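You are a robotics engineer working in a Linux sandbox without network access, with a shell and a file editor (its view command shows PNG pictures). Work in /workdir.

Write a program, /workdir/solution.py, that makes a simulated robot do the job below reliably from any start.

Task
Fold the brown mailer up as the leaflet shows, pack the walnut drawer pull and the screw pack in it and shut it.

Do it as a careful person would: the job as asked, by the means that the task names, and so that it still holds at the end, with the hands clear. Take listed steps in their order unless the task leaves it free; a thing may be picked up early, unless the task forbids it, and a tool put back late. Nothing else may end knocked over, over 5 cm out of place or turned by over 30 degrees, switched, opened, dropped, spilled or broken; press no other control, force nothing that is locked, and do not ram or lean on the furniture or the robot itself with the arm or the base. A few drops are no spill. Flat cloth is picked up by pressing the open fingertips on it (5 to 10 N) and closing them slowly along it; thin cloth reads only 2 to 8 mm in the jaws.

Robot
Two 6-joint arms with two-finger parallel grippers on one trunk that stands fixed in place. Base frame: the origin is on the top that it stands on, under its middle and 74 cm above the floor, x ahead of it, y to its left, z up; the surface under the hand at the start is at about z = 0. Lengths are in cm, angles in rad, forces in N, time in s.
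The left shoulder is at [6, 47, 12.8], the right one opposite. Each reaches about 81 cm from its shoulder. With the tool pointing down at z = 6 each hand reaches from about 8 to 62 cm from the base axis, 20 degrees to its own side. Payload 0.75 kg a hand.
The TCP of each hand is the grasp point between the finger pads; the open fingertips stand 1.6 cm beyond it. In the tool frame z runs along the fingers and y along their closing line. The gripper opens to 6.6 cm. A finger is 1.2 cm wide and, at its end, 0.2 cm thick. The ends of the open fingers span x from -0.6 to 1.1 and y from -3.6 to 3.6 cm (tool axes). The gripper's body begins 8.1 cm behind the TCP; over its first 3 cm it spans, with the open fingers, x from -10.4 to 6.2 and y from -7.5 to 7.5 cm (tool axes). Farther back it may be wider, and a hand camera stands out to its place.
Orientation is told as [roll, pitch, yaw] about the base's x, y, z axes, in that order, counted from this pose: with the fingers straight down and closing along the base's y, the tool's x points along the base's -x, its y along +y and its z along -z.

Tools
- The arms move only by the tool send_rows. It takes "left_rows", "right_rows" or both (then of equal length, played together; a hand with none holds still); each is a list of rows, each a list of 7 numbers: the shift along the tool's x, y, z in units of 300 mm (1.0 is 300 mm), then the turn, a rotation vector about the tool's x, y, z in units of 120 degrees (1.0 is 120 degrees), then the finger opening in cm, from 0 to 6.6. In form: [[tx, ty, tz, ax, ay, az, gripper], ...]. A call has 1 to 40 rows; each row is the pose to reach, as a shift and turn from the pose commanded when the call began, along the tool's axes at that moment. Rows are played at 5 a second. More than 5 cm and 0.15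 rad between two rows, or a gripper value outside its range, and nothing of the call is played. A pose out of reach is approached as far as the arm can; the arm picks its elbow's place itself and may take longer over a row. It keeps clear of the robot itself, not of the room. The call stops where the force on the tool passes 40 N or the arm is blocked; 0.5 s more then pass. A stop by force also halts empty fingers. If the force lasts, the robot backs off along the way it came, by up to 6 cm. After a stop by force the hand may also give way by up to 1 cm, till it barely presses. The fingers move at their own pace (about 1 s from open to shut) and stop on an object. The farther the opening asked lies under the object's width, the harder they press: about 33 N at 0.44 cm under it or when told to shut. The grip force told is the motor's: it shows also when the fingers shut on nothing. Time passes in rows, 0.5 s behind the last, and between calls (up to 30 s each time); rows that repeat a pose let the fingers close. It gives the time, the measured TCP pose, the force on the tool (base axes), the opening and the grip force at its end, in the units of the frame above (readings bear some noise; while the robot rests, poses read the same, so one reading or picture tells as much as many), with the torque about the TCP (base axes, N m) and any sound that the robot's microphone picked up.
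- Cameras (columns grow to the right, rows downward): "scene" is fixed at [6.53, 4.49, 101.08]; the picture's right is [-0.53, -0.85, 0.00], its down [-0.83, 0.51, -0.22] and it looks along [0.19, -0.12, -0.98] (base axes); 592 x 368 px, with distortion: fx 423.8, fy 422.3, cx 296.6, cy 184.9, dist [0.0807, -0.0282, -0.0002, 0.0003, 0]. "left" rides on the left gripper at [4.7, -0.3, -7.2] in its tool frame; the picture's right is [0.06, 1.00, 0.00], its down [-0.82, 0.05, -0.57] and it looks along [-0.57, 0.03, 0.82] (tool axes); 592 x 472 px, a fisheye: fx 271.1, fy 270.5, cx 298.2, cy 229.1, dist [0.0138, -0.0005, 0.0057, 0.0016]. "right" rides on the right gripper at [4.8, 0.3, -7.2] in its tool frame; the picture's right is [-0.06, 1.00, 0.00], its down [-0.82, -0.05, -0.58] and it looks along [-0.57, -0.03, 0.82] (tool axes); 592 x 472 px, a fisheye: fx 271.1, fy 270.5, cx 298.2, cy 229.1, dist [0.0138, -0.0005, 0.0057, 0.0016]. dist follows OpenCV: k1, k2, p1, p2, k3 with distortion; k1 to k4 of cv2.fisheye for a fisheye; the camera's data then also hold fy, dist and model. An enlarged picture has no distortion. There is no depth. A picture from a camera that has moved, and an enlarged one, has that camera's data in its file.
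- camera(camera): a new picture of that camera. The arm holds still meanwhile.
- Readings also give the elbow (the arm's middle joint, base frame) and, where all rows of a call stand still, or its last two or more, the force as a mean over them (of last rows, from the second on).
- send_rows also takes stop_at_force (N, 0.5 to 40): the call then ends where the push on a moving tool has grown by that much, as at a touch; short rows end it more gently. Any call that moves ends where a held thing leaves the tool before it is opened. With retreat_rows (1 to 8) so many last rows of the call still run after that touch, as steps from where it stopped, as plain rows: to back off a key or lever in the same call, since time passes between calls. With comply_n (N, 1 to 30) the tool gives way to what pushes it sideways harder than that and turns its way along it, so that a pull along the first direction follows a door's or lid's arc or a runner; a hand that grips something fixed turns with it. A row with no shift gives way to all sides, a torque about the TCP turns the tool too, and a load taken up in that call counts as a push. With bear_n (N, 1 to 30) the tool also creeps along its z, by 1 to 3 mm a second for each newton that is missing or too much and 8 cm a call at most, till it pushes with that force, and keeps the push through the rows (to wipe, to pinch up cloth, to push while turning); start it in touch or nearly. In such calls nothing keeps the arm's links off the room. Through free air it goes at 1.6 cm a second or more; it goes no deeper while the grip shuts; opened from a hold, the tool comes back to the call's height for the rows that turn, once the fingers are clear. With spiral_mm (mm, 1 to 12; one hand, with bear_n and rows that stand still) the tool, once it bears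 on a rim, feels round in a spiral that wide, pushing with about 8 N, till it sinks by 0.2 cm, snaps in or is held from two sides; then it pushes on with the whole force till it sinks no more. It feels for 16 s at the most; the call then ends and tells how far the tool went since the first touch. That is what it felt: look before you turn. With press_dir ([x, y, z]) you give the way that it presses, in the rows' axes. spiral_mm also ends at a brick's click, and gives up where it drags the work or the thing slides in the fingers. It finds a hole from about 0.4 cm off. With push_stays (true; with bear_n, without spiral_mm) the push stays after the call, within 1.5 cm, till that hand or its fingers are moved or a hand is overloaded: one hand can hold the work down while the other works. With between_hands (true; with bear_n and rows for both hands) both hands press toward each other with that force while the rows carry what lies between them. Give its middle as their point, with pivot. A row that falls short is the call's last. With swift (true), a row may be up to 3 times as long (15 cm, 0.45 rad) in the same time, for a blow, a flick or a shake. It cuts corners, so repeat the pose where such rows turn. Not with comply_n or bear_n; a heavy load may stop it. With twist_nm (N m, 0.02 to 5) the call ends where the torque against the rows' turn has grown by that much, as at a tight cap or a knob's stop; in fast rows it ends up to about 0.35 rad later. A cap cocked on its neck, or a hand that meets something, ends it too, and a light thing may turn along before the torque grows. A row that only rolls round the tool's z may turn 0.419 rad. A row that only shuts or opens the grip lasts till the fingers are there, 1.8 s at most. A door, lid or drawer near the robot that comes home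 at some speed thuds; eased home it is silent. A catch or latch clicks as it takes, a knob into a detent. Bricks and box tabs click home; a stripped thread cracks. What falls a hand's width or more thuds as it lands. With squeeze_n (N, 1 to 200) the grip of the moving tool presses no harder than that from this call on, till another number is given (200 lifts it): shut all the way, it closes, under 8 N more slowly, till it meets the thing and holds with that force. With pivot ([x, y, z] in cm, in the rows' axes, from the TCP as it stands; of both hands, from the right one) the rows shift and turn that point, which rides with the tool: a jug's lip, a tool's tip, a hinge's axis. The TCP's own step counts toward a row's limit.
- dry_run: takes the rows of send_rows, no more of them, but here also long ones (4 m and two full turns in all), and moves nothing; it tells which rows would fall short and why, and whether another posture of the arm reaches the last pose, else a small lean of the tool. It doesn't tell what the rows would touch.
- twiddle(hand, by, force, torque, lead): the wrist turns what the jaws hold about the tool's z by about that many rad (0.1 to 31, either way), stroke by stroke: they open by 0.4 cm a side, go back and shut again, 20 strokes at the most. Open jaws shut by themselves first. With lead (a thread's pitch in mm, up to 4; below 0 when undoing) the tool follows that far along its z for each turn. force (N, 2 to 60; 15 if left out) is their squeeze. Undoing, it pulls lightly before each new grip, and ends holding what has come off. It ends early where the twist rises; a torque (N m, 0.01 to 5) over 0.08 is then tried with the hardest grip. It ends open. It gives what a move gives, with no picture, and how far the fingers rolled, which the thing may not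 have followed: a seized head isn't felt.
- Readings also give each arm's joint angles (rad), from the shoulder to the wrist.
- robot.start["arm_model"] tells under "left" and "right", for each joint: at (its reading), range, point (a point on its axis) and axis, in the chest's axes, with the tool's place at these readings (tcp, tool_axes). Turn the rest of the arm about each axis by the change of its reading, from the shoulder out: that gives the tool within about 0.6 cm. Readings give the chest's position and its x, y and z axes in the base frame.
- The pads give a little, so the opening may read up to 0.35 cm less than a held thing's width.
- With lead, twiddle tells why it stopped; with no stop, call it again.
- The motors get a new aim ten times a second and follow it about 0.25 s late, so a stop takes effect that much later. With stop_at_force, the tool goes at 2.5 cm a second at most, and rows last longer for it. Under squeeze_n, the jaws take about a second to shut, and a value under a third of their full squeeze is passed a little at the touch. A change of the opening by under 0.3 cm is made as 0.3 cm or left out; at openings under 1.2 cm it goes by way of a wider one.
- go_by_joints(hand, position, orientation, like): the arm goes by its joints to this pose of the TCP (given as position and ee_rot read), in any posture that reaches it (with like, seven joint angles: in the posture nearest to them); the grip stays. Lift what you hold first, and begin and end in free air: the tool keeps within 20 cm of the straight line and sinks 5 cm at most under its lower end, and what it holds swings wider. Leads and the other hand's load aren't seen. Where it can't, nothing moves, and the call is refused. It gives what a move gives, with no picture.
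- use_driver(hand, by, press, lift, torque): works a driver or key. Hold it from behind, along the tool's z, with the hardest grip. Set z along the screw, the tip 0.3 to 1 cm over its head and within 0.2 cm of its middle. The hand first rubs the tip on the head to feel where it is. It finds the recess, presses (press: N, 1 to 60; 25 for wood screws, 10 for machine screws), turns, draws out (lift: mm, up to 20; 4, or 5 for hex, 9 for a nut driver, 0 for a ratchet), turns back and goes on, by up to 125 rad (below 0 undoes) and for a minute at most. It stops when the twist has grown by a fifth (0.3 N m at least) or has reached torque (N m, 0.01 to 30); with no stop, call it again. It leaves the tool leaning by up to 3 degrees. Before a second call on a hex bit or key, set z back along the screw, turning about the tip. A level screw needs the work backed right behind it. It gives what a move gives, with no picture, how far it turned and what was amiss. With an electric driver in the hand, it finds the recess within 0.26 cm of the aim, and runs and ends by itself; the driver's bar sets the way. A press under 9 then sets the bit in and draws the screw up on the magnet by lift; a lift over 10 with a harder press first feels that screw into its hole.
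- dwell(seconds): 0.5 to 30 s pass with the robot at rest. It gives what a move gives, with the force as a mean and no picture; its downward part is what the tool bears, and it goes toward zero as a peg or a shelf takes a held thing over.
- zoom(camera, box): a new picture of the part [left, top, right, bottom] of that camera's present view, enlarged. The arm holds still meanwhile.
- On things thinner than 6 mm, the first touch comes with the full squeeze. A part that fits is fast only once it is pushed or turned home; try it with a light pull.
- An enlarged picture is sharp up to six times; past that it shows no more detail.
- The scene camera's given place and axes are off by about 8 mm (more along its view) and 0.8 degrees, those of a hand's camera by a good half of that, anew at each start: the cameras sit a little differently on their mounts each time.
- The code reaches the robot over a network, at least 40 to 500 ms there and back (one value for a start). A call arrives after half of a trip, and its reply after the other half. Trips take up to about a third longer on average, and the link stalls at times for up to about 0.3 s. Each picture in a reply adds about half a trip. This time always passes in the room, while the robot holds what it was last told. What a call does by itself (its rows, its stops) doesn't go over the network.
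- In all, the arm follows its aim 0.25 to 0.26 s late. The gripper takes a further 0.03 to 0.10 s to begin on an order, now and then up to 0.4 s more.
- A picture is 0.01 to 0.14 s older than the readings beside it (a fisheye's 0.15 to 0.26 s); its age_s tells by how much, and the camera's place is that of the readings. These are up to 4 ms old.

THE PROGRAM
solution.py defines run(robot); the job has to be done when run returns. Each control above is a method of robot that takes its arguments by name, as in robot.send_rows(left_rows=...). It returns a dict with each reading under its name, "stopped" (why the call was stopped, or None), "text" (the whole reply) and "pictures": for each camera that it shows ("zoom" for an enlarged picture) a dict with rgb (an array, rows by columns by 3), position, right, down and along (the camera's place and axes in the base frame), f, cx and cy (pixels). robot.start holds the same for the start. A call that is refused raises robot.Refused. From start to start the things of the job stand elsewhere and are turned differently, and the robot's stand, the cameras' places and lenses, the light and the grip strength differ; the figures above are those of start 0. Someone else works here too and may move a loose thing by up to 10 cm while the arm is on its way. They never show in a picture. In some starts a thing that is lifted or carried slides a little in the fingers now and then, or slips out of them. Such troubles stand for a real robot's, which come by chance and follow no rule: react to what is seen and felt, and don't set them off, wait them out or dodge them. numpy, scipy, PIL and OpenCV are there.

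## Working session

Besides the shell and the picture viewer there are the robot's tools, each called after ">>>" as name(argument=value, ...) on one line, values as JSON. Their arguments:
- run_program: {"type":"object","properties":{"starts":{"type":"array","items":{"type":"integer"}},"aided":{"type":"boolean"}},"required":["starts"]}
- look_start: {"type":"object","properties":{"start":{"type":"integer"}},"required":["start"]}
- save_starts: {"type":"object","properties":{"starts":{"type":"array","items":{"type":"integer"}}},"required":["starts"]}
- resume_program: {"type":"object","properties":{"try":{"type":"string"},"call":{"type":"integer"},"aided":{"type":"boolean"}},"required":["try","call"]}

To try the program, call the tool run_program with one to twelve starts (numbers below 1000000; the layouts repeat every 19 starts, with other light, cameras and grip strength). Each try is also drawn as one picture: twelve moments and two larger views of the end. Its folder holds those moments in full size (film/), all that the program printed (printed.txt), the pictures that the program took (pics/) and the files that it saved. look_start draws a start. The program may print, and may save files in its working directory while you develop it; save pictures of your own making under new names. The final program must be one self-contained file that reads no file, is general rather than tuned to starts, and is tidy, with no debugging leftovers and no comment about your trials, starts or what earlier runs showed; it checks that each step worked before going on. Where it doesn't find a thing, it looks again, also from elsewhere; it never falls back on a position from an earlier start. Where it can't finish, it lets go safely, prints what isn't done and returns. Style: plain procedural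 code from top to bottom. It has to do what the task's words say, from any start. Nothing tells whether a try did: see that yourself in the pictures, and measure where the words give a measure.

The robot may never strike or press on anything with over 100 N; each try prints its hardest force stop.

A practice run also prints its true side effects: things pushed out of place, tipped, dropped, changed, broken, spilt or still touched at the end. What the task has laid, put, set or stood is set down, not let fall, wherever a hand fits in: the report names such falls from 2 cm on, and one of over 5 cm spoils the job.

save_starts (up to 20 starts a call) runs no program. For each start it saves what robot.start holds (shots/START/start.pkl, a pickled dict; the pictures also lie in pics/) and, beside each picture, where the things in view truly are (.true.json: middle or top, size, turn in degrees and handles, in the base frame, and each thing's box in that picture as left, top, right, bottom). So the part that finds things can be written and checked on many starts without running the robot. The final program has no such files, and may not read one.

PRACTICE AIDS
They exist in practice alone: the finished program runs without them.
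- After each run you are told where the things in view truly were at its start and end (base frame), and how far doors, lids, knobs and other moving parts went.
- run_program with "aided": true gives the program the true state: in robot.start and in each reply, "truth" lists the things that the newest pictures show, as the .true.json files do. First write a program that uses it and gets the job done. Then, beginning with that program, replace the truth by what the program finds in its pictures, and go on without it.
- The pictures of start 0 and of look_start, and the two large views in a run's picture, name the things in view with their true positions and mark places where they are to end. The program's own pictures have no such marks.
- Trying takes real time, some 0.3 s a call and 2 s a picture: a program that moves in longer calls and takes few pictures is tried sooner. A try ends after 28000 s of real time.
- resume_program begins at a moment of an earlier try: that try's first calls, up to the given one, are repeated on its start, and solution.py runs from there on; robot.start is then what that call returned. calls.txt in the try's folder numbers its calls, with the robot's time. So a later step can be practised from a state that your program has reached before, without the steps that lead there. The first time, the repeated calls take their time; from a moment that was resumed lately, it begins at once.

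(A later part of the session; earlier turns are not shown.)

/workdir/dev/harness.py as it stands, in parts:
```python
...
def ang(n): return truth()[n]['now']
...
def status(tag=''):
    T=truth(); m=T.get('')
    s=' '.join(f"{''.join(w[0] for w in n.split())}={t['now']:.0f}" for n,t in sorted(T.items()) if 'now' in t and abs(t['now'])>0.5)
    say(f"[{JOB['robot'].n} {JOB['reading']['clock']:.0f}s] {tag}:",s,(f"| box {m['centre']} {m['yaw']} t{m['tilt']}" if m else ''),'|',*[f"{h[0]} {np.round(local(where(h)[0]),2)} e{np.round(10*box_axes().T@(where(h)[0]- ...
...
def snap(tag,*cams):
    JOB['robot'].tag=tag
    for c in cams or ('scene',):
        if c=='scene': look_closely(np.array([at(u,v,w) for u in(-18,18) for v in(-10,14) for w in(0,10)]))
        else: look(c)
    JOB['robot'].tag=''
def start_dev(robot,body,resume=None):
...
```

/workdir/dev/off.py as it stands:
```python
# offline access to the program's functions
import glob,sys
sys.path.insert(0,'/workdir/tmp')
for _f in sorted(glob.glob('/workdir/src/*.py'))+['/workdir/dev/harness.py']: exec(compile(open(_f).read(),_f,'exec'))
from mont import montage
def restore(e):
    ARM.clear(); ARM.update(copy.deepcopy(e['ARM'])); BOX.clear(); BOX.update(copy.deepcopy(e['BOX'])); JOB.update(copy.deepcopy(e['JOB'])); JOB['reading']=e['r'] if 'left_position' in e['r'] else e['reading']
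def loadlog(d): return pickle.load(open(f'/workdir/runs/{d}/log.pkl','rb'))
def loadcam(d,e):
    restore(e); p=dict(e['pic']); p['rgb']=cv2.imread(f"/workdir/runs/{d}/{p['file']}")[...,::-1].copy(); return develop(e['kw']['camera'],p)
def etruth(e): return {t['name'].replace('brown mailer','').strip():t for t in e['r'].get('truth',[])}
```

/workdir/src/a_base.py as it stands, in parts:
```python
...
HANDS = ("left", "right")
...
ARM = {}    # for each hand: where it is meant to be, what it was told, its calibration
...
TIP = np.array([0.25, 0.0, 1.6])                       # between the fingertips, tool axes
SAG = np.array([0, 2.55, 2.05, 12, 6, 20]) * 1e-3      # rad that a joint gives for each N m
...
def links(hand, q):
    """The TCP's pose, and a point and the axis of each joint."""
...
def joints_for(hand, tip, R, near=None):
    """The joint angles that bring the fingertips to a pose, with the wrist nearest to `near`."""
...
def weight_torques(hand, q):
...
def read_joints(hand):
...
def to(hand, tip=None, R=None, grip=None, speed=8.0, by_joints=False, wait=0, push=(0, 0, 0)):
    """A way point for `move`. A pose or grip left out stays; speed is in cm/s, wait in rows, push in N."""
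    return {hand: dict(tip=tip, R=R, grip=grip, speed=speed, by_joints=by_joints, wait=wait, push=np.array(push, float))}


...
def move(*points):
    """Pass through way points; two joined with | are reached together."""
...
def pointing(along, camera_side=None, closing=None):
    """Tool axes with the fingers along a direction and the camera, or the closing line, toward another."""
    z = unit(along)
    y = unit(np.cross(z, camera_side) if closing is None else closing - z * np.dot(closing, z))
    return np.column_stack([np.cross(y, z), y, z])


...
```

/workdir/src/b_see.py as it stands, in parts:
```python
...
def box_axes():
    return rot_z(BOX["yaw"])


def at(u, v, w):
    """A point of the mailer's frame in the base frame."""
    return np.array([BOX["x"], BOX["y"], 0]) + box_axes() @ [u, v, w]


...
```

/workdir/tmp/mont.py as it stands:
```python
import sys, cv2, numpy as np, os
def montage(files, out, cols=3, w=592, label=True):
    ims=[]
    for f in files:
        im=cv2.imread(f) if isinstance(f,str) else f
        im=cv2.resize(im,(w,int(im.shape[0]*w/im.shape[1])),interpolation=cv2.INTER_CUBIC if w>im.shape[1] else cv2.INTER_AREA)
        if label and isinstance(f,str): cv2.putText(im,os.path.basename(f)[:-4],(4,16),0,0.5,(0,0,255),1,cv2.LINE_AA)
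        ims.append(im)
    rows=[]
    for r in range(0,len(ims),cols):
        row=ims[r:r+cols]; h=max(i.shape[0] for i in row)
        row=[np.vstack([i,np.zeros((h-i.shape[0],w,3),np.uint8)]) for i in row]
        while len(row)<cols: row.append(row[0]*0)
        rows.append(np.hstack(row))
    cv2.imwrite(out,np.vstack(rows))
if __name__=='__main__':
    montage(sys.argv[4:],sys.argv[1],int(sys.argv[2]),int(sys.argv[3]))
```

```bash
cd /workdir; cat > tmp/an7.py <<'EOF'
exec(open('/workdir/dev/off.py').read())
for d in sys.argv[1:]:
  L=loadlog(d); h='right'
  for e in L[:22]:
        if e['name']!='send_rows': continue
        restore(e); q=read_joints(h); tcp,R=ARM[h]['told']; qc=joints_for(h,tcp+R@TIP,R,q); p,R,P,A=links(h,q)
        F=np.array(e['r'].get(h+'_mean force',e['r'][h+'_ft_force'])); M=np.array(e['r'][h+'_moment'])
        print(e['n'],np.round((qc-q+SAG*weight_torques(h,q))*1000),-(np.cross(A,(p-P)/100)@F)-A@M,box_axes().T@F)
EOF
python3 tmp/an7.py 007_start7 008_start7
```

```text
21 [ -4. -14.  15.  10.  -9.  -8.] [ 0.61 -0.17  1.99 -0.15  1.11  0.09] [-2.35  6.44 -1.8 ]
22 [ 3. 13.  6. -0. -6. -0.] [ 0.71  3.29  1.48 -0.12 -0.45  0.02] [ 3.7 -0.9 10.8]
23 [ 26.  18.  -8.  11. -10. -14.] [ 1.91  2.66 -2.75  1.03 -1.81 -0.09] [14.11 -8.85 12.8 ]
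25 [ 25.  12.  -3.  17. -11.  -8.] [ 1.34  1.64 -2.82  0.87 -1.58 -0.03] [11.55 -7.86  8.6 ]
27 [  3.  -9. -10.  -7.   3.   9.] [ 0.03 -2.08 -1.68  0.33  0.12 -0.05] [ 0.26 -0.76 -5.9 ]
28 [  4. -11.  -7.  -5.   3.   5.] [ 0.31 -1.94 -1.3   0.33  0.31 -0.03] [ 0.27  0.36 -5.8 ]
21 [-0. 13. -5.  1.  3.  4.] [-0.07 -0.33 -1.72  0.43 -0.93  0.05] [ 4.16 -3.83 -0.7 ]
22 [-4. -9.  5.  2.  2.  1.] [ 0.82 -0.56  1.78 -0.23  1.06  0.06] [-1.64  6.89 -3.02]
23 [ 5. 12.  5.  7. -9. -4.] [ 0.46  2.16  0.76 -0.11 -0.59  0.05] [ 2.97 -0.96  7.2 ]
24 [ 24.  12. -12.  13. -11.   1.] [ 0.99  0.74 -3.5   1.13 -1.36 -0.01] [11.38 -8.75  6.6 ]
26 [ 22. -12. -12.   5.   3.   4.] [ 1.49 -2.56 -2.78  1.07  0.74 -0.03] [ 5.96 -1.32 -6.3 ]
27 [ 26. -12. -14.  10.   4.   5.] [ 1.36 -2.15 -3.2   1.22  0.36  0.01] [ 7.04 -3.15 -4.7 ]
29 [ -4. -10.   5.  -9.   5.  -2.] [ 0.93 -0.66  1.67 -0.4   1.4  -0.09] [-2.17  6.31 -4.1 ]
30 [-0. -6.  4. -1.  0.  2.] [ 0.9  -0.72  1.34 -0.44  1.23 -0.06] [-2.12  5.66 -3.27]
31 [  6.  10.   6.   6. -12.  -5.] [ 0.45  2.09  1.   -0.21 -0.62  0.01] [ 2.4  -0.25  6.7 ]
32 [ 20.  12. -16.   8.  -5.  -3.] [ 0.67  1.44 -3.24  1.37 -1.31 -0.02] [11.92 -9.66  8.2 ]
34 [ 18. -10. -16.   4.   6.  -5.] [ 1.14 -2.69 -3.1   1.18  0.87 -0.12] [ 5.79 -2.21 -6.1 ]
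35 [ 25. -13. -16.   7.   7.   3.] [ 1.53 -2.33 -3.14  1.28  0.96 -0.13] [ 7.05 -2.54 -5.  ]
37 [ -1. -12.   8.  -5.  -0.  -3.] [ 0.86 -0.76  1.63 -0.54  1.34 -0.03] [-2.76  6.42 -3.9 ]
38 [ 4. -9. -5. -6. -7.  6.] [ 0.1  -1.55 -1.09  0.14 -0.05 -0.04] [ 0.01  0.36 -4.22]
39 [ 3. 14.  2.  1.  3. -2.] [ 0.28  2.86  1.54 -0.08 -0.28  0.02] [ 1.67 -0.31  8.8 ]
40 [ 14.   9. -13.   5.  -2.  -1.] [ 0.39 -0.6  -4.3   0.65 -2.   -0.12] [ 9.01 -8.91  1.7 ]
42 [ 15. -15. -11.  10.  -2.  -7.] [ 1.42 -2.82 -3.2   0.93 -0.46 -0.03] [ 5.7  -1.07 -6.6 ]
```

```bash
cd /workdir; sed -i 's/^STIFFNESS = .*/STIFFNESS = np.array([45, 265, 235, 80, 120, 30])       # N m for each rad/' src/a_base.py; cat > dev/e.py <<'EOF'
def way(u,v,w): return box_axes()@np.array([u,v,w],float)
def body(robot):
    for h in HANDS: ARM[h]['push']=np.zeros(3)
    L,Rr='left','right'
    Rh=pointing(way(0.6,0,-1),way(-1,0,0))
    for name,hu,v,ln,hv,el,g,F in (('right back ear',9.0,7.3,4.66,7.8,55,0,6),('right front ear',9.0,-7.3,4.66,-7.8,55,4,6)):
        e=np.radians(el); Rs=pointing(way(-np.cos(e),0,-np.sin(e)),way(0,-1,0))
        sg=-np.sign(Rs[2,1]); o=-Rs[:,1]*sg*(g/2+(0.1 if g else 0))
        P=lambda r,a: at(hu+r*np.cos(np.radians(a)),v,0.15+r*np.sin(np.radians(a)))+o
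        D=lambda a: way(np.cos(np.radians(a)),0,np.sin(np.radians(a)))
        move(to(L,at(-6,hv,3),Rh,0,speed=15,by_joints=True)|to(Rr,at(hu+ln+2,v,3)+o,Rs,g,speed=15,by_joints=True),to(L,at(-6,hv,0.5),speed=4),to(L,push=(0,0,-20)))
        move(to(Rr,P(ln+0.9,0),speed=4),to(Rr,P(ln+0.15,0),speed=2),to(Rr,push=-F*D(0))); status('in')
        for a in (3,6,10,15,20,30,40,50):
            move(to(Rr,P(ln+0.15,a),speed=2,push=-F*D(a))); status(f'{a}')
            if ang(name)<a-10: break
        snap('40',Rr)
        move(to(Rr,P(ln+2,20))); status('rest')
        move(to(L,at(-6,hv,8))|to(Rr,at(hu+ln+3,v,8)))
def run(robot): start_dev(robot,body,'/workdir/runs/006_start7/state_20.pkl')
EOF
./mk dev/e.py
```

```text
(no output)
```

>>> resume_program(try="006_start7", call=20, aided=true)

```text
start 7: the program ran to its end; ended at 48 s after 18 calls; force stops 0; side effects: none; picture: runs/010_start7/film.png
truly, at the start (base frame, cm): brown mailer middle [22.4, 2.1, 0.2], turned -79.0 degrees; walnut drawer pull middle [21.8, -26.9, 1.3], turned -45.0 degrees; brown mailer inside top [22.8, 2.2, 0.3], turned -79.0 degrees; screw pack middle [35.0, -23.5, 1.1], turned -108.0 degrees; brown mailer lid middle [37.6, 4.9, 0.2], turned to -0.0 degrees (shut 90.0, open 0.0); brown mailer back wall middle [30.1, 3.5, 0.2], turned to -0.0 degrees (shut 90.0, open 0.0); brown mailer right lid wing middle [39.5, -5.0, 0.2], turned to 0.0 degrees (shut 90.0, open 0.0); brown mailer right back ear middle [32.0, -7.5, 0.2], turned to 0.0 degrees (shut 90.0, open 0.0); brown mailer tuck flap middle [44.7, 6.3, 0.2], turned to -0.0 degrees (shut 90.0, open 0.0); brown mailer left lid wing middle [35.8, 14.9, 0.2], turned to 0.0 degrees (shut 90.0, open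 0.0); brown mailer left back ear middle [27.9, 14.5, 0.2], turned to 0.0 degrees (shut 90.0, open 0.0); brown mailer right outer wall middle [24.6, -9.7, 0.2], turned to -0.0 degrees (shut 90.0, open 0.0); brown mailer right wall top middle [25.2, -12.7, 0.2], turned to -0.0 degrees (shut 90.0, open 0.0); brown mailer left outer wall middle [20.2, 13.9, 0.2], turned to -0.0 degrees (shut 90.0, open 0.0); brown mailer right inner wall middle [25.7, -15.5, 0.2], turned to 0.0 degrees (shut 90.0, open 0.0); mailer leaflet middle [61.2, 6.6, 13.3], turned -93.0 degrees
truly, at the end (base frame, cm): brown mailer middle [21.9, 3.1, 0.2], turned -80.0 degrees; walnut drawer pull middle [21.8, -26.9, 1.3], turned -45.0 degrees; brown mailer inside top [22.3, 3.1, 0.3], turned -80.0 degrees; screw pack middle [35.0, -23.5, 1.1], turned -108.0 degrees; brown mailer left front ear middle [12.4, 12.8, 0.2], turned to 0.1 degrees (shut 90.0, open 0.0); brown mailer front wall middle [14.2, 1.7, 0.2], turned to 0.0 degrees (shut 90.0, open 0.0); brown mailer right inner wall middle [25.0, -14.5, 0.2], turned to -0.0 degrees (shut 90.0, open 0.0); brown mailer right wall top middle [24.5, -11.7, 0.2], turned to -0.0 degrees (shut 90.0, open 0.0); brown mailer right front ear middle [16.3, -9.3, 0.2], turned to 0.0 degrees (shut 90.0, open 0.0); brown mailer right outer wall middle [24.0, -8.8, 0.2], turned to 0.0 degrees (shut 90.0, open 0.0); brown mailer left outer wall middle [19.8, 14.9, 0.2], turned to 0.0 degrees (shut 90.0, open 0.0); brown mailer left wall top middle [19.2, 17.8, 0.2], turned to -0.0 degrees (shut 90.0, open 0.0); brown mailer left inner wall middle [18.7, 20.7, 0.2], turned to -0.0 degrees (shut 90.0, open 0.0); brown mailer right back ear middle [31.4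, -6.6, 0.2], turned to 0.2 degrees (shut 90.0, open 0.0); brown mailer left back ear middle [27.4, 15.5, 0.2], turned to 0.2 degrees (shut 90.0, open 0.0); brown mailer back wall middle [29.6, 4.4, 0.2], turned to -0.0 degrees (shut 90.0, open 0.0)
truly, parts that move: brown mailer lid turns from 90 (shut) to 0 (open) degrees: -0 at the start, -0 to 0.1 on the way, 0.1 at the end; brown mailer back wall turns from 90 (shut) to 0 (open) degrees: -0 at the start, -0 to -0 on the way, -0 at the end; brown mailer right lid wing turns from 90 (shut) to 0 (open) degrees: 0 at the start, 0 to 0.1 on the way, 0.1 at the end; brown mailer right back ear turns from 90 (shut) to 0 (open) degrees: 0 at the start, 0 to 7.3 on the way, 0.2 at the end; brown mailer tuck flap turns from 90 (shut) to 0 (open) degrees: -0 at the start, -0 to -0 on the way, -0 at the end; brown mailer left lid wing turns from 90 (shut) to 0 (open) degrees: 0 at the start, 0 to 0.2 on the way, 0.2 at the end; brown mailer left back ear turns from 90 (shut) to 0 (open) degrees: 0 at the start, 0 to 0.2 on the way, 0.2 at the end; brown mailer right outer wall turns from 90 (shut) to 0 (open) degrees: -0 at the start, -0 to 0.1 on the way, 0 at the end
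```

```bash
cd /workdir; ./see 4 400 | cut -c1-200 | sed 's/| l .* g0.00 r/| r/'
```

```text
runs/010_start7
[22 31s] in: rbe=1 | box [22.4, 2.1, 0.2] -79.0 t0 | r [13.76  7.16  0.19] e[-1 -1  0] g0.00
[23 32s] 3: rbe=1 | box [22.4, 2.1, 0.2] -79.0 t0 | r [13.76  6.96  0.12] e[ 0 -3 -3] g0.00
[24 32s] 6: rbe=4 | box [22.4, 2.1, 0.2] -79.0 t0 | r [13.74  6.96  0.37] e[ 0 -3 -3] g0.00
[25 33s] 10: rbe=7 | box [22.4, 2.1, 0.2] -79.0 t0 | r [13.71  6.96  0.67] e[ 0 -3 -3] g0.00
[26 34s] 15:  | box [22.4, 2.1, 0.2] -79.0 t0 | r [11.24  4.93  1.4 ] e[-24 -24   0] g0.00
[28 35s] rest:  | box [22.4, 2.1, 0.2] -79.0 t0 | r [15.28  7.37  2.54] e[0 1 1] g0.00
[31 42s] in:  | box [22.1, 2.5, 0.2] -79.0 t0 | r [10.88 -8.35  1.81] e[-12 -11   5] g4.00
[32 43s] 3:  | box [22.1, 2.5, 0.2] -79.0 t0 | r [10.91 -8.45  2.03] e[-12 -12   4] g4.00
[33 43s] 6:  | box [22.1, 2.5, 0.2] -79.0 t0 | r [10.92 -8.48  2.2 ] e[-11 -12   3] g4.00
[34 44s] 10:  | box [22.1, 2.5, 0.2] -79.0 t0 | r [10.93 -8.46  2.48] e[-11 -12   3] g4.00
[35 45s] 15:  | box [22.1, 2.5, 0.2] -79.0 t0 | r [10.96 -8.46  2.77] e[-10 -12   2] g4.00
[37 46s] rest:  | box [22.1, 2.5, 0.2] -79.0 t0 | r [13.47 -7.29  3.65] e[-1  0  0] g4.00
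```

```bash
cd /workdir && ls && cat src/a_base.py
```

```text
__pycache__
dev
mk
pics
runs
see
shots
solution.py
src
start0
tmp
"""Fold the brown mailer, pack the drawer pull and the screw pack in it, and shut it.

Lengths are in cm. The mailer's frame has its origin on the table under the middle of its
floor: u runs along its length to the right, v from the front wall to the lid, w upward.
"""
import cv2
import numpy as np
from scipy.optimize import least_squares
from scipy.spatial.transform import Rotation

HANDS = ("left", "right")
SIDE = {"left": -1, "right": 1}
OTHER = {"left": "right", "right": "left"}

JOB = {}    # the robot, its last reading and what is known of the room
ARM = {}    # for each hand: where it is meant to be, what it was told, its calibration
BOX = {}    # the mailer's place and the angle of each crease


# ---------------------------------------------------------------- geometry

def unit(v):
    v = np.asarray(v, float)
    return v / np.linalg.norm(v, axis=-1, keepdims=True)


def rot_x(a):
    c, s = np.cos(a), np.sin(a)
    return np.array([[1, 0, 0], [0, c, -s], [0, s, c]])


def rot_y(a):
    c, s = np.cos(a), np.sin(a)
    return np.array([[c, 0, s], [0, 1, 0], [-s, 0, c]])


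def rot_z(a):
    c, s = np.cos(a), np.sin(a)
    return np.array([[c, -s, 0], [s, c, 0], [0, 0, 1]])


def turn(vector):
    return cv2.Rodrigues(np.array(vector, float))[0]


def turn_vector(matrix):
    return Rotation.from_matrix(matrix).as_rotvec()


def wrap(angle):
    return (angle + np.pi) % (2 * np.pi) - np.pi


# ---------------------------------------------------------------- the arms

SHOULDER = {"left": np.array([6.0, 47.0, 12.8]), "right": np.array([6.0, -47.0, 12.8])}
JOINT_SIGN = {"left": np.array([-1, 1, 1, -1, 1, -1]), "right": np.ones(6)}
JOINT_LOW = np.array([-2.9, -1.7, 0.32, -2.9, -1.75, -2.9])
JOINT_HIGH = np.array([2.9, 1.15, 3.0, 2.9, 2.1, 2.9])
UPPER_ARM, FOREARM, HAND_LENGTH, ELBOW_KINK = 30.585, 30.0, 19.97, 0.196
FLANGE_TO_TOOL = np.array([[0, 0, 1], [0, 1, 0], [-1, 0, 0.0]])
TOOL_DOWN = np.diag([-1.0, 1.0, -1.0])
TIP = np.array([0.25, 0.0, 1.6])                       # between the fingertips, tool axes
SAG = np.array([0, 2.55, 2.05, 12, 6, 20]) * 1e-3      # rad that a joint gives for each N m
DRAG = np.array([2.3, 2.3, 2.3, 1.0, 2.0, 3.5]) * 1e-3  # rad that an unloaded joint trails
STIFFNESS = np.array([45, 265, 235, 80, 120, 30])       # N m for each rad


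def links(hand, q):
    """The TCP's pose, and a point and the axis of each joint."""
    waist = rot_z(q[0])
    upper = waist @ rot_y(q[1] + ELBOW_KINK - np.pi / 2)
    fore = upper @ rot_y(q[2] - ELBOW_KINK) @ rot_x(q[3])
    flange = fore @ rot_y(q[4]) @ rot_x(q[5])
    elbow = SHOULDER[hand] + upper[:, 0] * UPPER_ARM
    wrist = elbow + fore[:, 0] * FOREARM
    points = np.array([SHOULDER[hand], SHOULDER[hand], elbow, wrist, wrist, wrist])
    axes = np.array([[0, 0, 1], waist[:, 1], waist[:, 1], fore[:, 0], fore[:, 1], flange[:, 0]])
    return wrist + flange[:, 0] * HAND_LENGTH, flange @ FLANGE_TO_TOOL, points, axes


def tip_pose(hand, q):
    tcp, R = links(hand, q)[:2]
    return tcp + R @ TIP, R


def joints_for(hand, tip, R, near=None):
    """The joint angles that bring the fingertips to a pose, with the wrist nearest to `near`."""
    w = tip - R @ TIP - R[:, 2] * HAND_LENGTH - SHOULDER[hand]
    waist = np.arctan2(w[1], w[0])
    bend = np.arccos(np.clip((w @ w - UPPER_ARM ** 2 - FOREARM ** 2) / (2 * UPPER_ARM * FOREARM), -1, 1))
    rise = np.arctan2(w[2], np.hypot(w[0], w[1]))
    rise += np.arctan2(FOREARM * np.sin(bend), UPPER_ARM + FOREARM * np.cos(bend))
    M = (rot_z(waist) @ rot_y(bend - rise)).T @ R @ FLANGE_TO_TOOL.T
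    a, b, c = np.arctan2(M[1, 0], -M[2, 0]), np.arccos(np.clip(M[0, 0], -1, 1)), np.arctan2(M[0, 1], M[0, 2])
    arm = [waist, np.pi / 2 - ELBOW_KINK - rise, bend + ELBOW_KINK]
    both = np.array([arm + [a, b, c], arm + [wrap(a + np.pi), -b, wrap(c + np.pi)]])
    if near is None:
        return both[np.argmin(np.abs(both[:, 3]))]
    return both[np.argmin(np.abs(both - near).sum(1))]


def weight_torques(hand, q):
    _, R, points, axes = links(hand, q)
    masses = ((0.8, (points[1] + points[2]) / 2, 2), (0.9, (points[2] + points[3]) / 2, 3),
              (0.85, points[3] + R @ [-1.0, 0, 10], 6))
    torques = np.zeros(6)
    for mass, middle, n in masses:
        lever = middle - points[:n]
        torques[:n] += 0.0981 * mass * (lever[:, 0] * axes[:n, 1] - lever[:, 1] * axes[:n, 0])
    return torques


def lead_for(hand, q, push):
    """How far the motors must be told beyond q for the fingertips to push with that force."""
    tcp, R, points, axes = links(hand, q)
    return np.cross(axes, tcp + R @ TIP - points) @ push / 100 / STIFFNESS


def command_for(hand, q, way, lead=0.0):
    """What the motors must be told for the joints to come to rest at q, moving in the sense `way`."""
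    give = SAG * weight_torques(hand, q) - lead
    return q - ARM[hand]["offset"] - give + way * (DRAG + 0.62 * np.abs(give))


def read_joints(hand):
    reading = JOB["reading"]
    near = np.array(reading[hand + "_joint angles"])[[0, 1, 3, 4, 5, 6]] * JOINT_SIGN[hand]
    if abs(near[4]) < 0.3:
        return near
    R = Rotation.from_euler("xyz", reading[hand + "_ee_rot"]).as_matrix() @ TOOL_DOWN
    return joints_for(hand, reading[hand + "_position"] + R @ TIP, R, near)


def where(hand):
    """The fingertips' true pose."""
    return tip_pose(hand, read_joints(hand) + ARM[hand]["offset"])


def opening(hand):
    return JOB["reading"][hand + "_gripper_width"]


def take_reading(reply):
    JOB["reading"] = reply
    JOB["heard"] += reply["text"].count("click")


def adopt_pose(hand):
    """Carry on from where the arm is, after a call that ended elsewhere than planned."""
    arm = ARM[hand]
    arm["q"] = read_joints(hand) + arm["offset"]
    arm.update(told=links(hand, command_for(hand, arm["q"], np.zeros(6)))[:2], push=np.zeros(3), sure=False)


def jump(hand, q):
    """Go by the joints through free air. This also makes the commanded pose exactly known."""
    arm = ARM[hand]
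    way = np.clip((q - arm["q"]) / 0.01, -1, 1)
    command = command_for(hand, q, way)
    tcp, R = links(hand, command)[:2]
    reply = JOB["robot"].go_by_joints(
        hand=hand, position=tcp.tolist(), like=np.insert(command * JOINT_SIGN[hand], 2, 0).tolist(),
        orientation=Rotation.from_matrix(R @ TOOL_DOWN).as_euler("xyz").tolist())
    take_reading(reply)
    arm.update(q=q, way=way, told=(tcp, R), sure=True)
    if reply["stopped"]:
        adopt_pose(hand)


def play(tracks):
    """Send equally long lists of (joints, opening, push), one entry a row. False if they were cut short."""
    for first in range(0, len(next(iter(tracks.values()))), 40):
        rows = {}
        for hand, track in tracks.items():
            arm = ARM[hand]
            tcp0, R0 = arm["told"]
            rows[hand + "_rows"] = []
            for q, grip, push in track[first:first + 40]:
                lead = lead_for(hand, q, push)
                change = q + lead - arm["q"] - lead_for(hand, arm["q"], arm["push"])
                way = np.clip(arm["way"] + change / 0.002, -1, 1)
                tcp, R = links(hand, command_for(hand, q, way, lead))[:2]
                arm.update(q=q, way=way, grip=grip, push=push, told=(tcp, R))
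                row = np.r_[R0.T @ (tcp - tcp0) / 30, turn_vector(R0.T @ R) / np.radians(120), grip]
                rows[hand + "_rows"].append(row.tolist())
        reply = JOB["robot"].send_rows(**rows)
        take_reading(reply)
        if reply["stopped"] or "out of reach" in reply["text"]:
            for hand in tracks:
                adopt_pose(hand)
            return False
    return True


def to(hand, tip=None, R=None, grip=None, speed=8.0, by_joints=False, wait=0, push=(0, 0, 0)):
    """A way point for `move`. A pose or grip left out stays; speed is in cm/s, wait in rows, push in N."""
    return {hand: dict(tip=tip, R=R, grip=grip, speed=speed, by_joints=by_joints, wait=wait, push=np.array(push, float))}


def leg(hand, q0, goal):
    """The way to one way point, as a function of 0..1, and the rows that it needs."""
    p0, R0 = tip_pose(hand, q0)
    p1 = p0 if goal["tip"] is None else np.asarray(goal["tip"], float)
    R1 = R0 if goal["R"] is None else goal["R"]
    if goal["by_joints"]:
        qs = np.linspace(q0, joints_for(hand, p1, R1), 13)
    else:
        spin, qs = turn_vector(R1 @ R0.T), [q0]
        for t in np.linspace(0, 1, 13)[1:]:
            qs.append(joints_for(hand, p0 + t * (p1 - p0), turn(t * spin) @ R0, qs[-1]))
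        qs = np.array(qs)
    poses = [tip_pose(hand, q) for q in qs]
    shift = max(np.linalg.norm(b[0] - a[0]) for a, b in zip(poses, poses[1:]))
    swing = max(np.linalg.norm(b[1] - a[1]) / np.sqrt(2) for a, b in zip(poses, poses[1:]))
    rows = 12 * max(5 * shift / goal["speed"], swing / 0.12, np.abs(np.diff(qs, axis=0)).max() / 0.2)
    return qs, int(np.ceil(max(rows, 1) - 1e-6))


def move(*points):
    """Pass through way points; two joined with | are reached together."""
    hands = [h for h in HANDS if any(h in point for point in points)]
    tracks = {h: [(ARM[h]["q"], ARM[h]["grip"], ARM[h]["push"])] for h in hands}
    for point in points:
        legs = {h: leg(h, tracks[h][-1][0], goal) for h, goal in point.items()}
        n = max(rows for _, rows in legs.values())
        wait = max(goal["wait"] for goal in point.values())
        for h in hands:
            q, grip, push = _, _, push0 = tracks[h][-1]
            if h in point and point[h]["grip"] is not None:
                grip = point[h]["grip"]
            for k in range(1, n + wait + 1):
                if h in point:
                    q = np.array([np.interp(12 * k / n, np.arange(13), j) for j in legs[h][0].T])
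                    push = push0 + (point[h]["push"] - push0) * min(1, k / n)
                tracks[h].append((q, grip, push))
    return play({h: track[1:] for h, track in tracks.items()})


def pointing(along, camera_side=None, closing=None):
    """Tool axes with the fingers along a direction and the camera, or the closing line, toward another."""
    z = unit(along)
    y = unit(np.cross(z, camera_side) if closing is None else closing - z * np.dot(closing, z))
    return np.column_stack([np.cross(y, z), y, z])


def rest_pose(hand):
    s = SIDE[hand]
    return np.array([31.0, -s * 40.0, 22.0]), pointing([0, 0, -1], [-1, -s * 0.6, 0])
```

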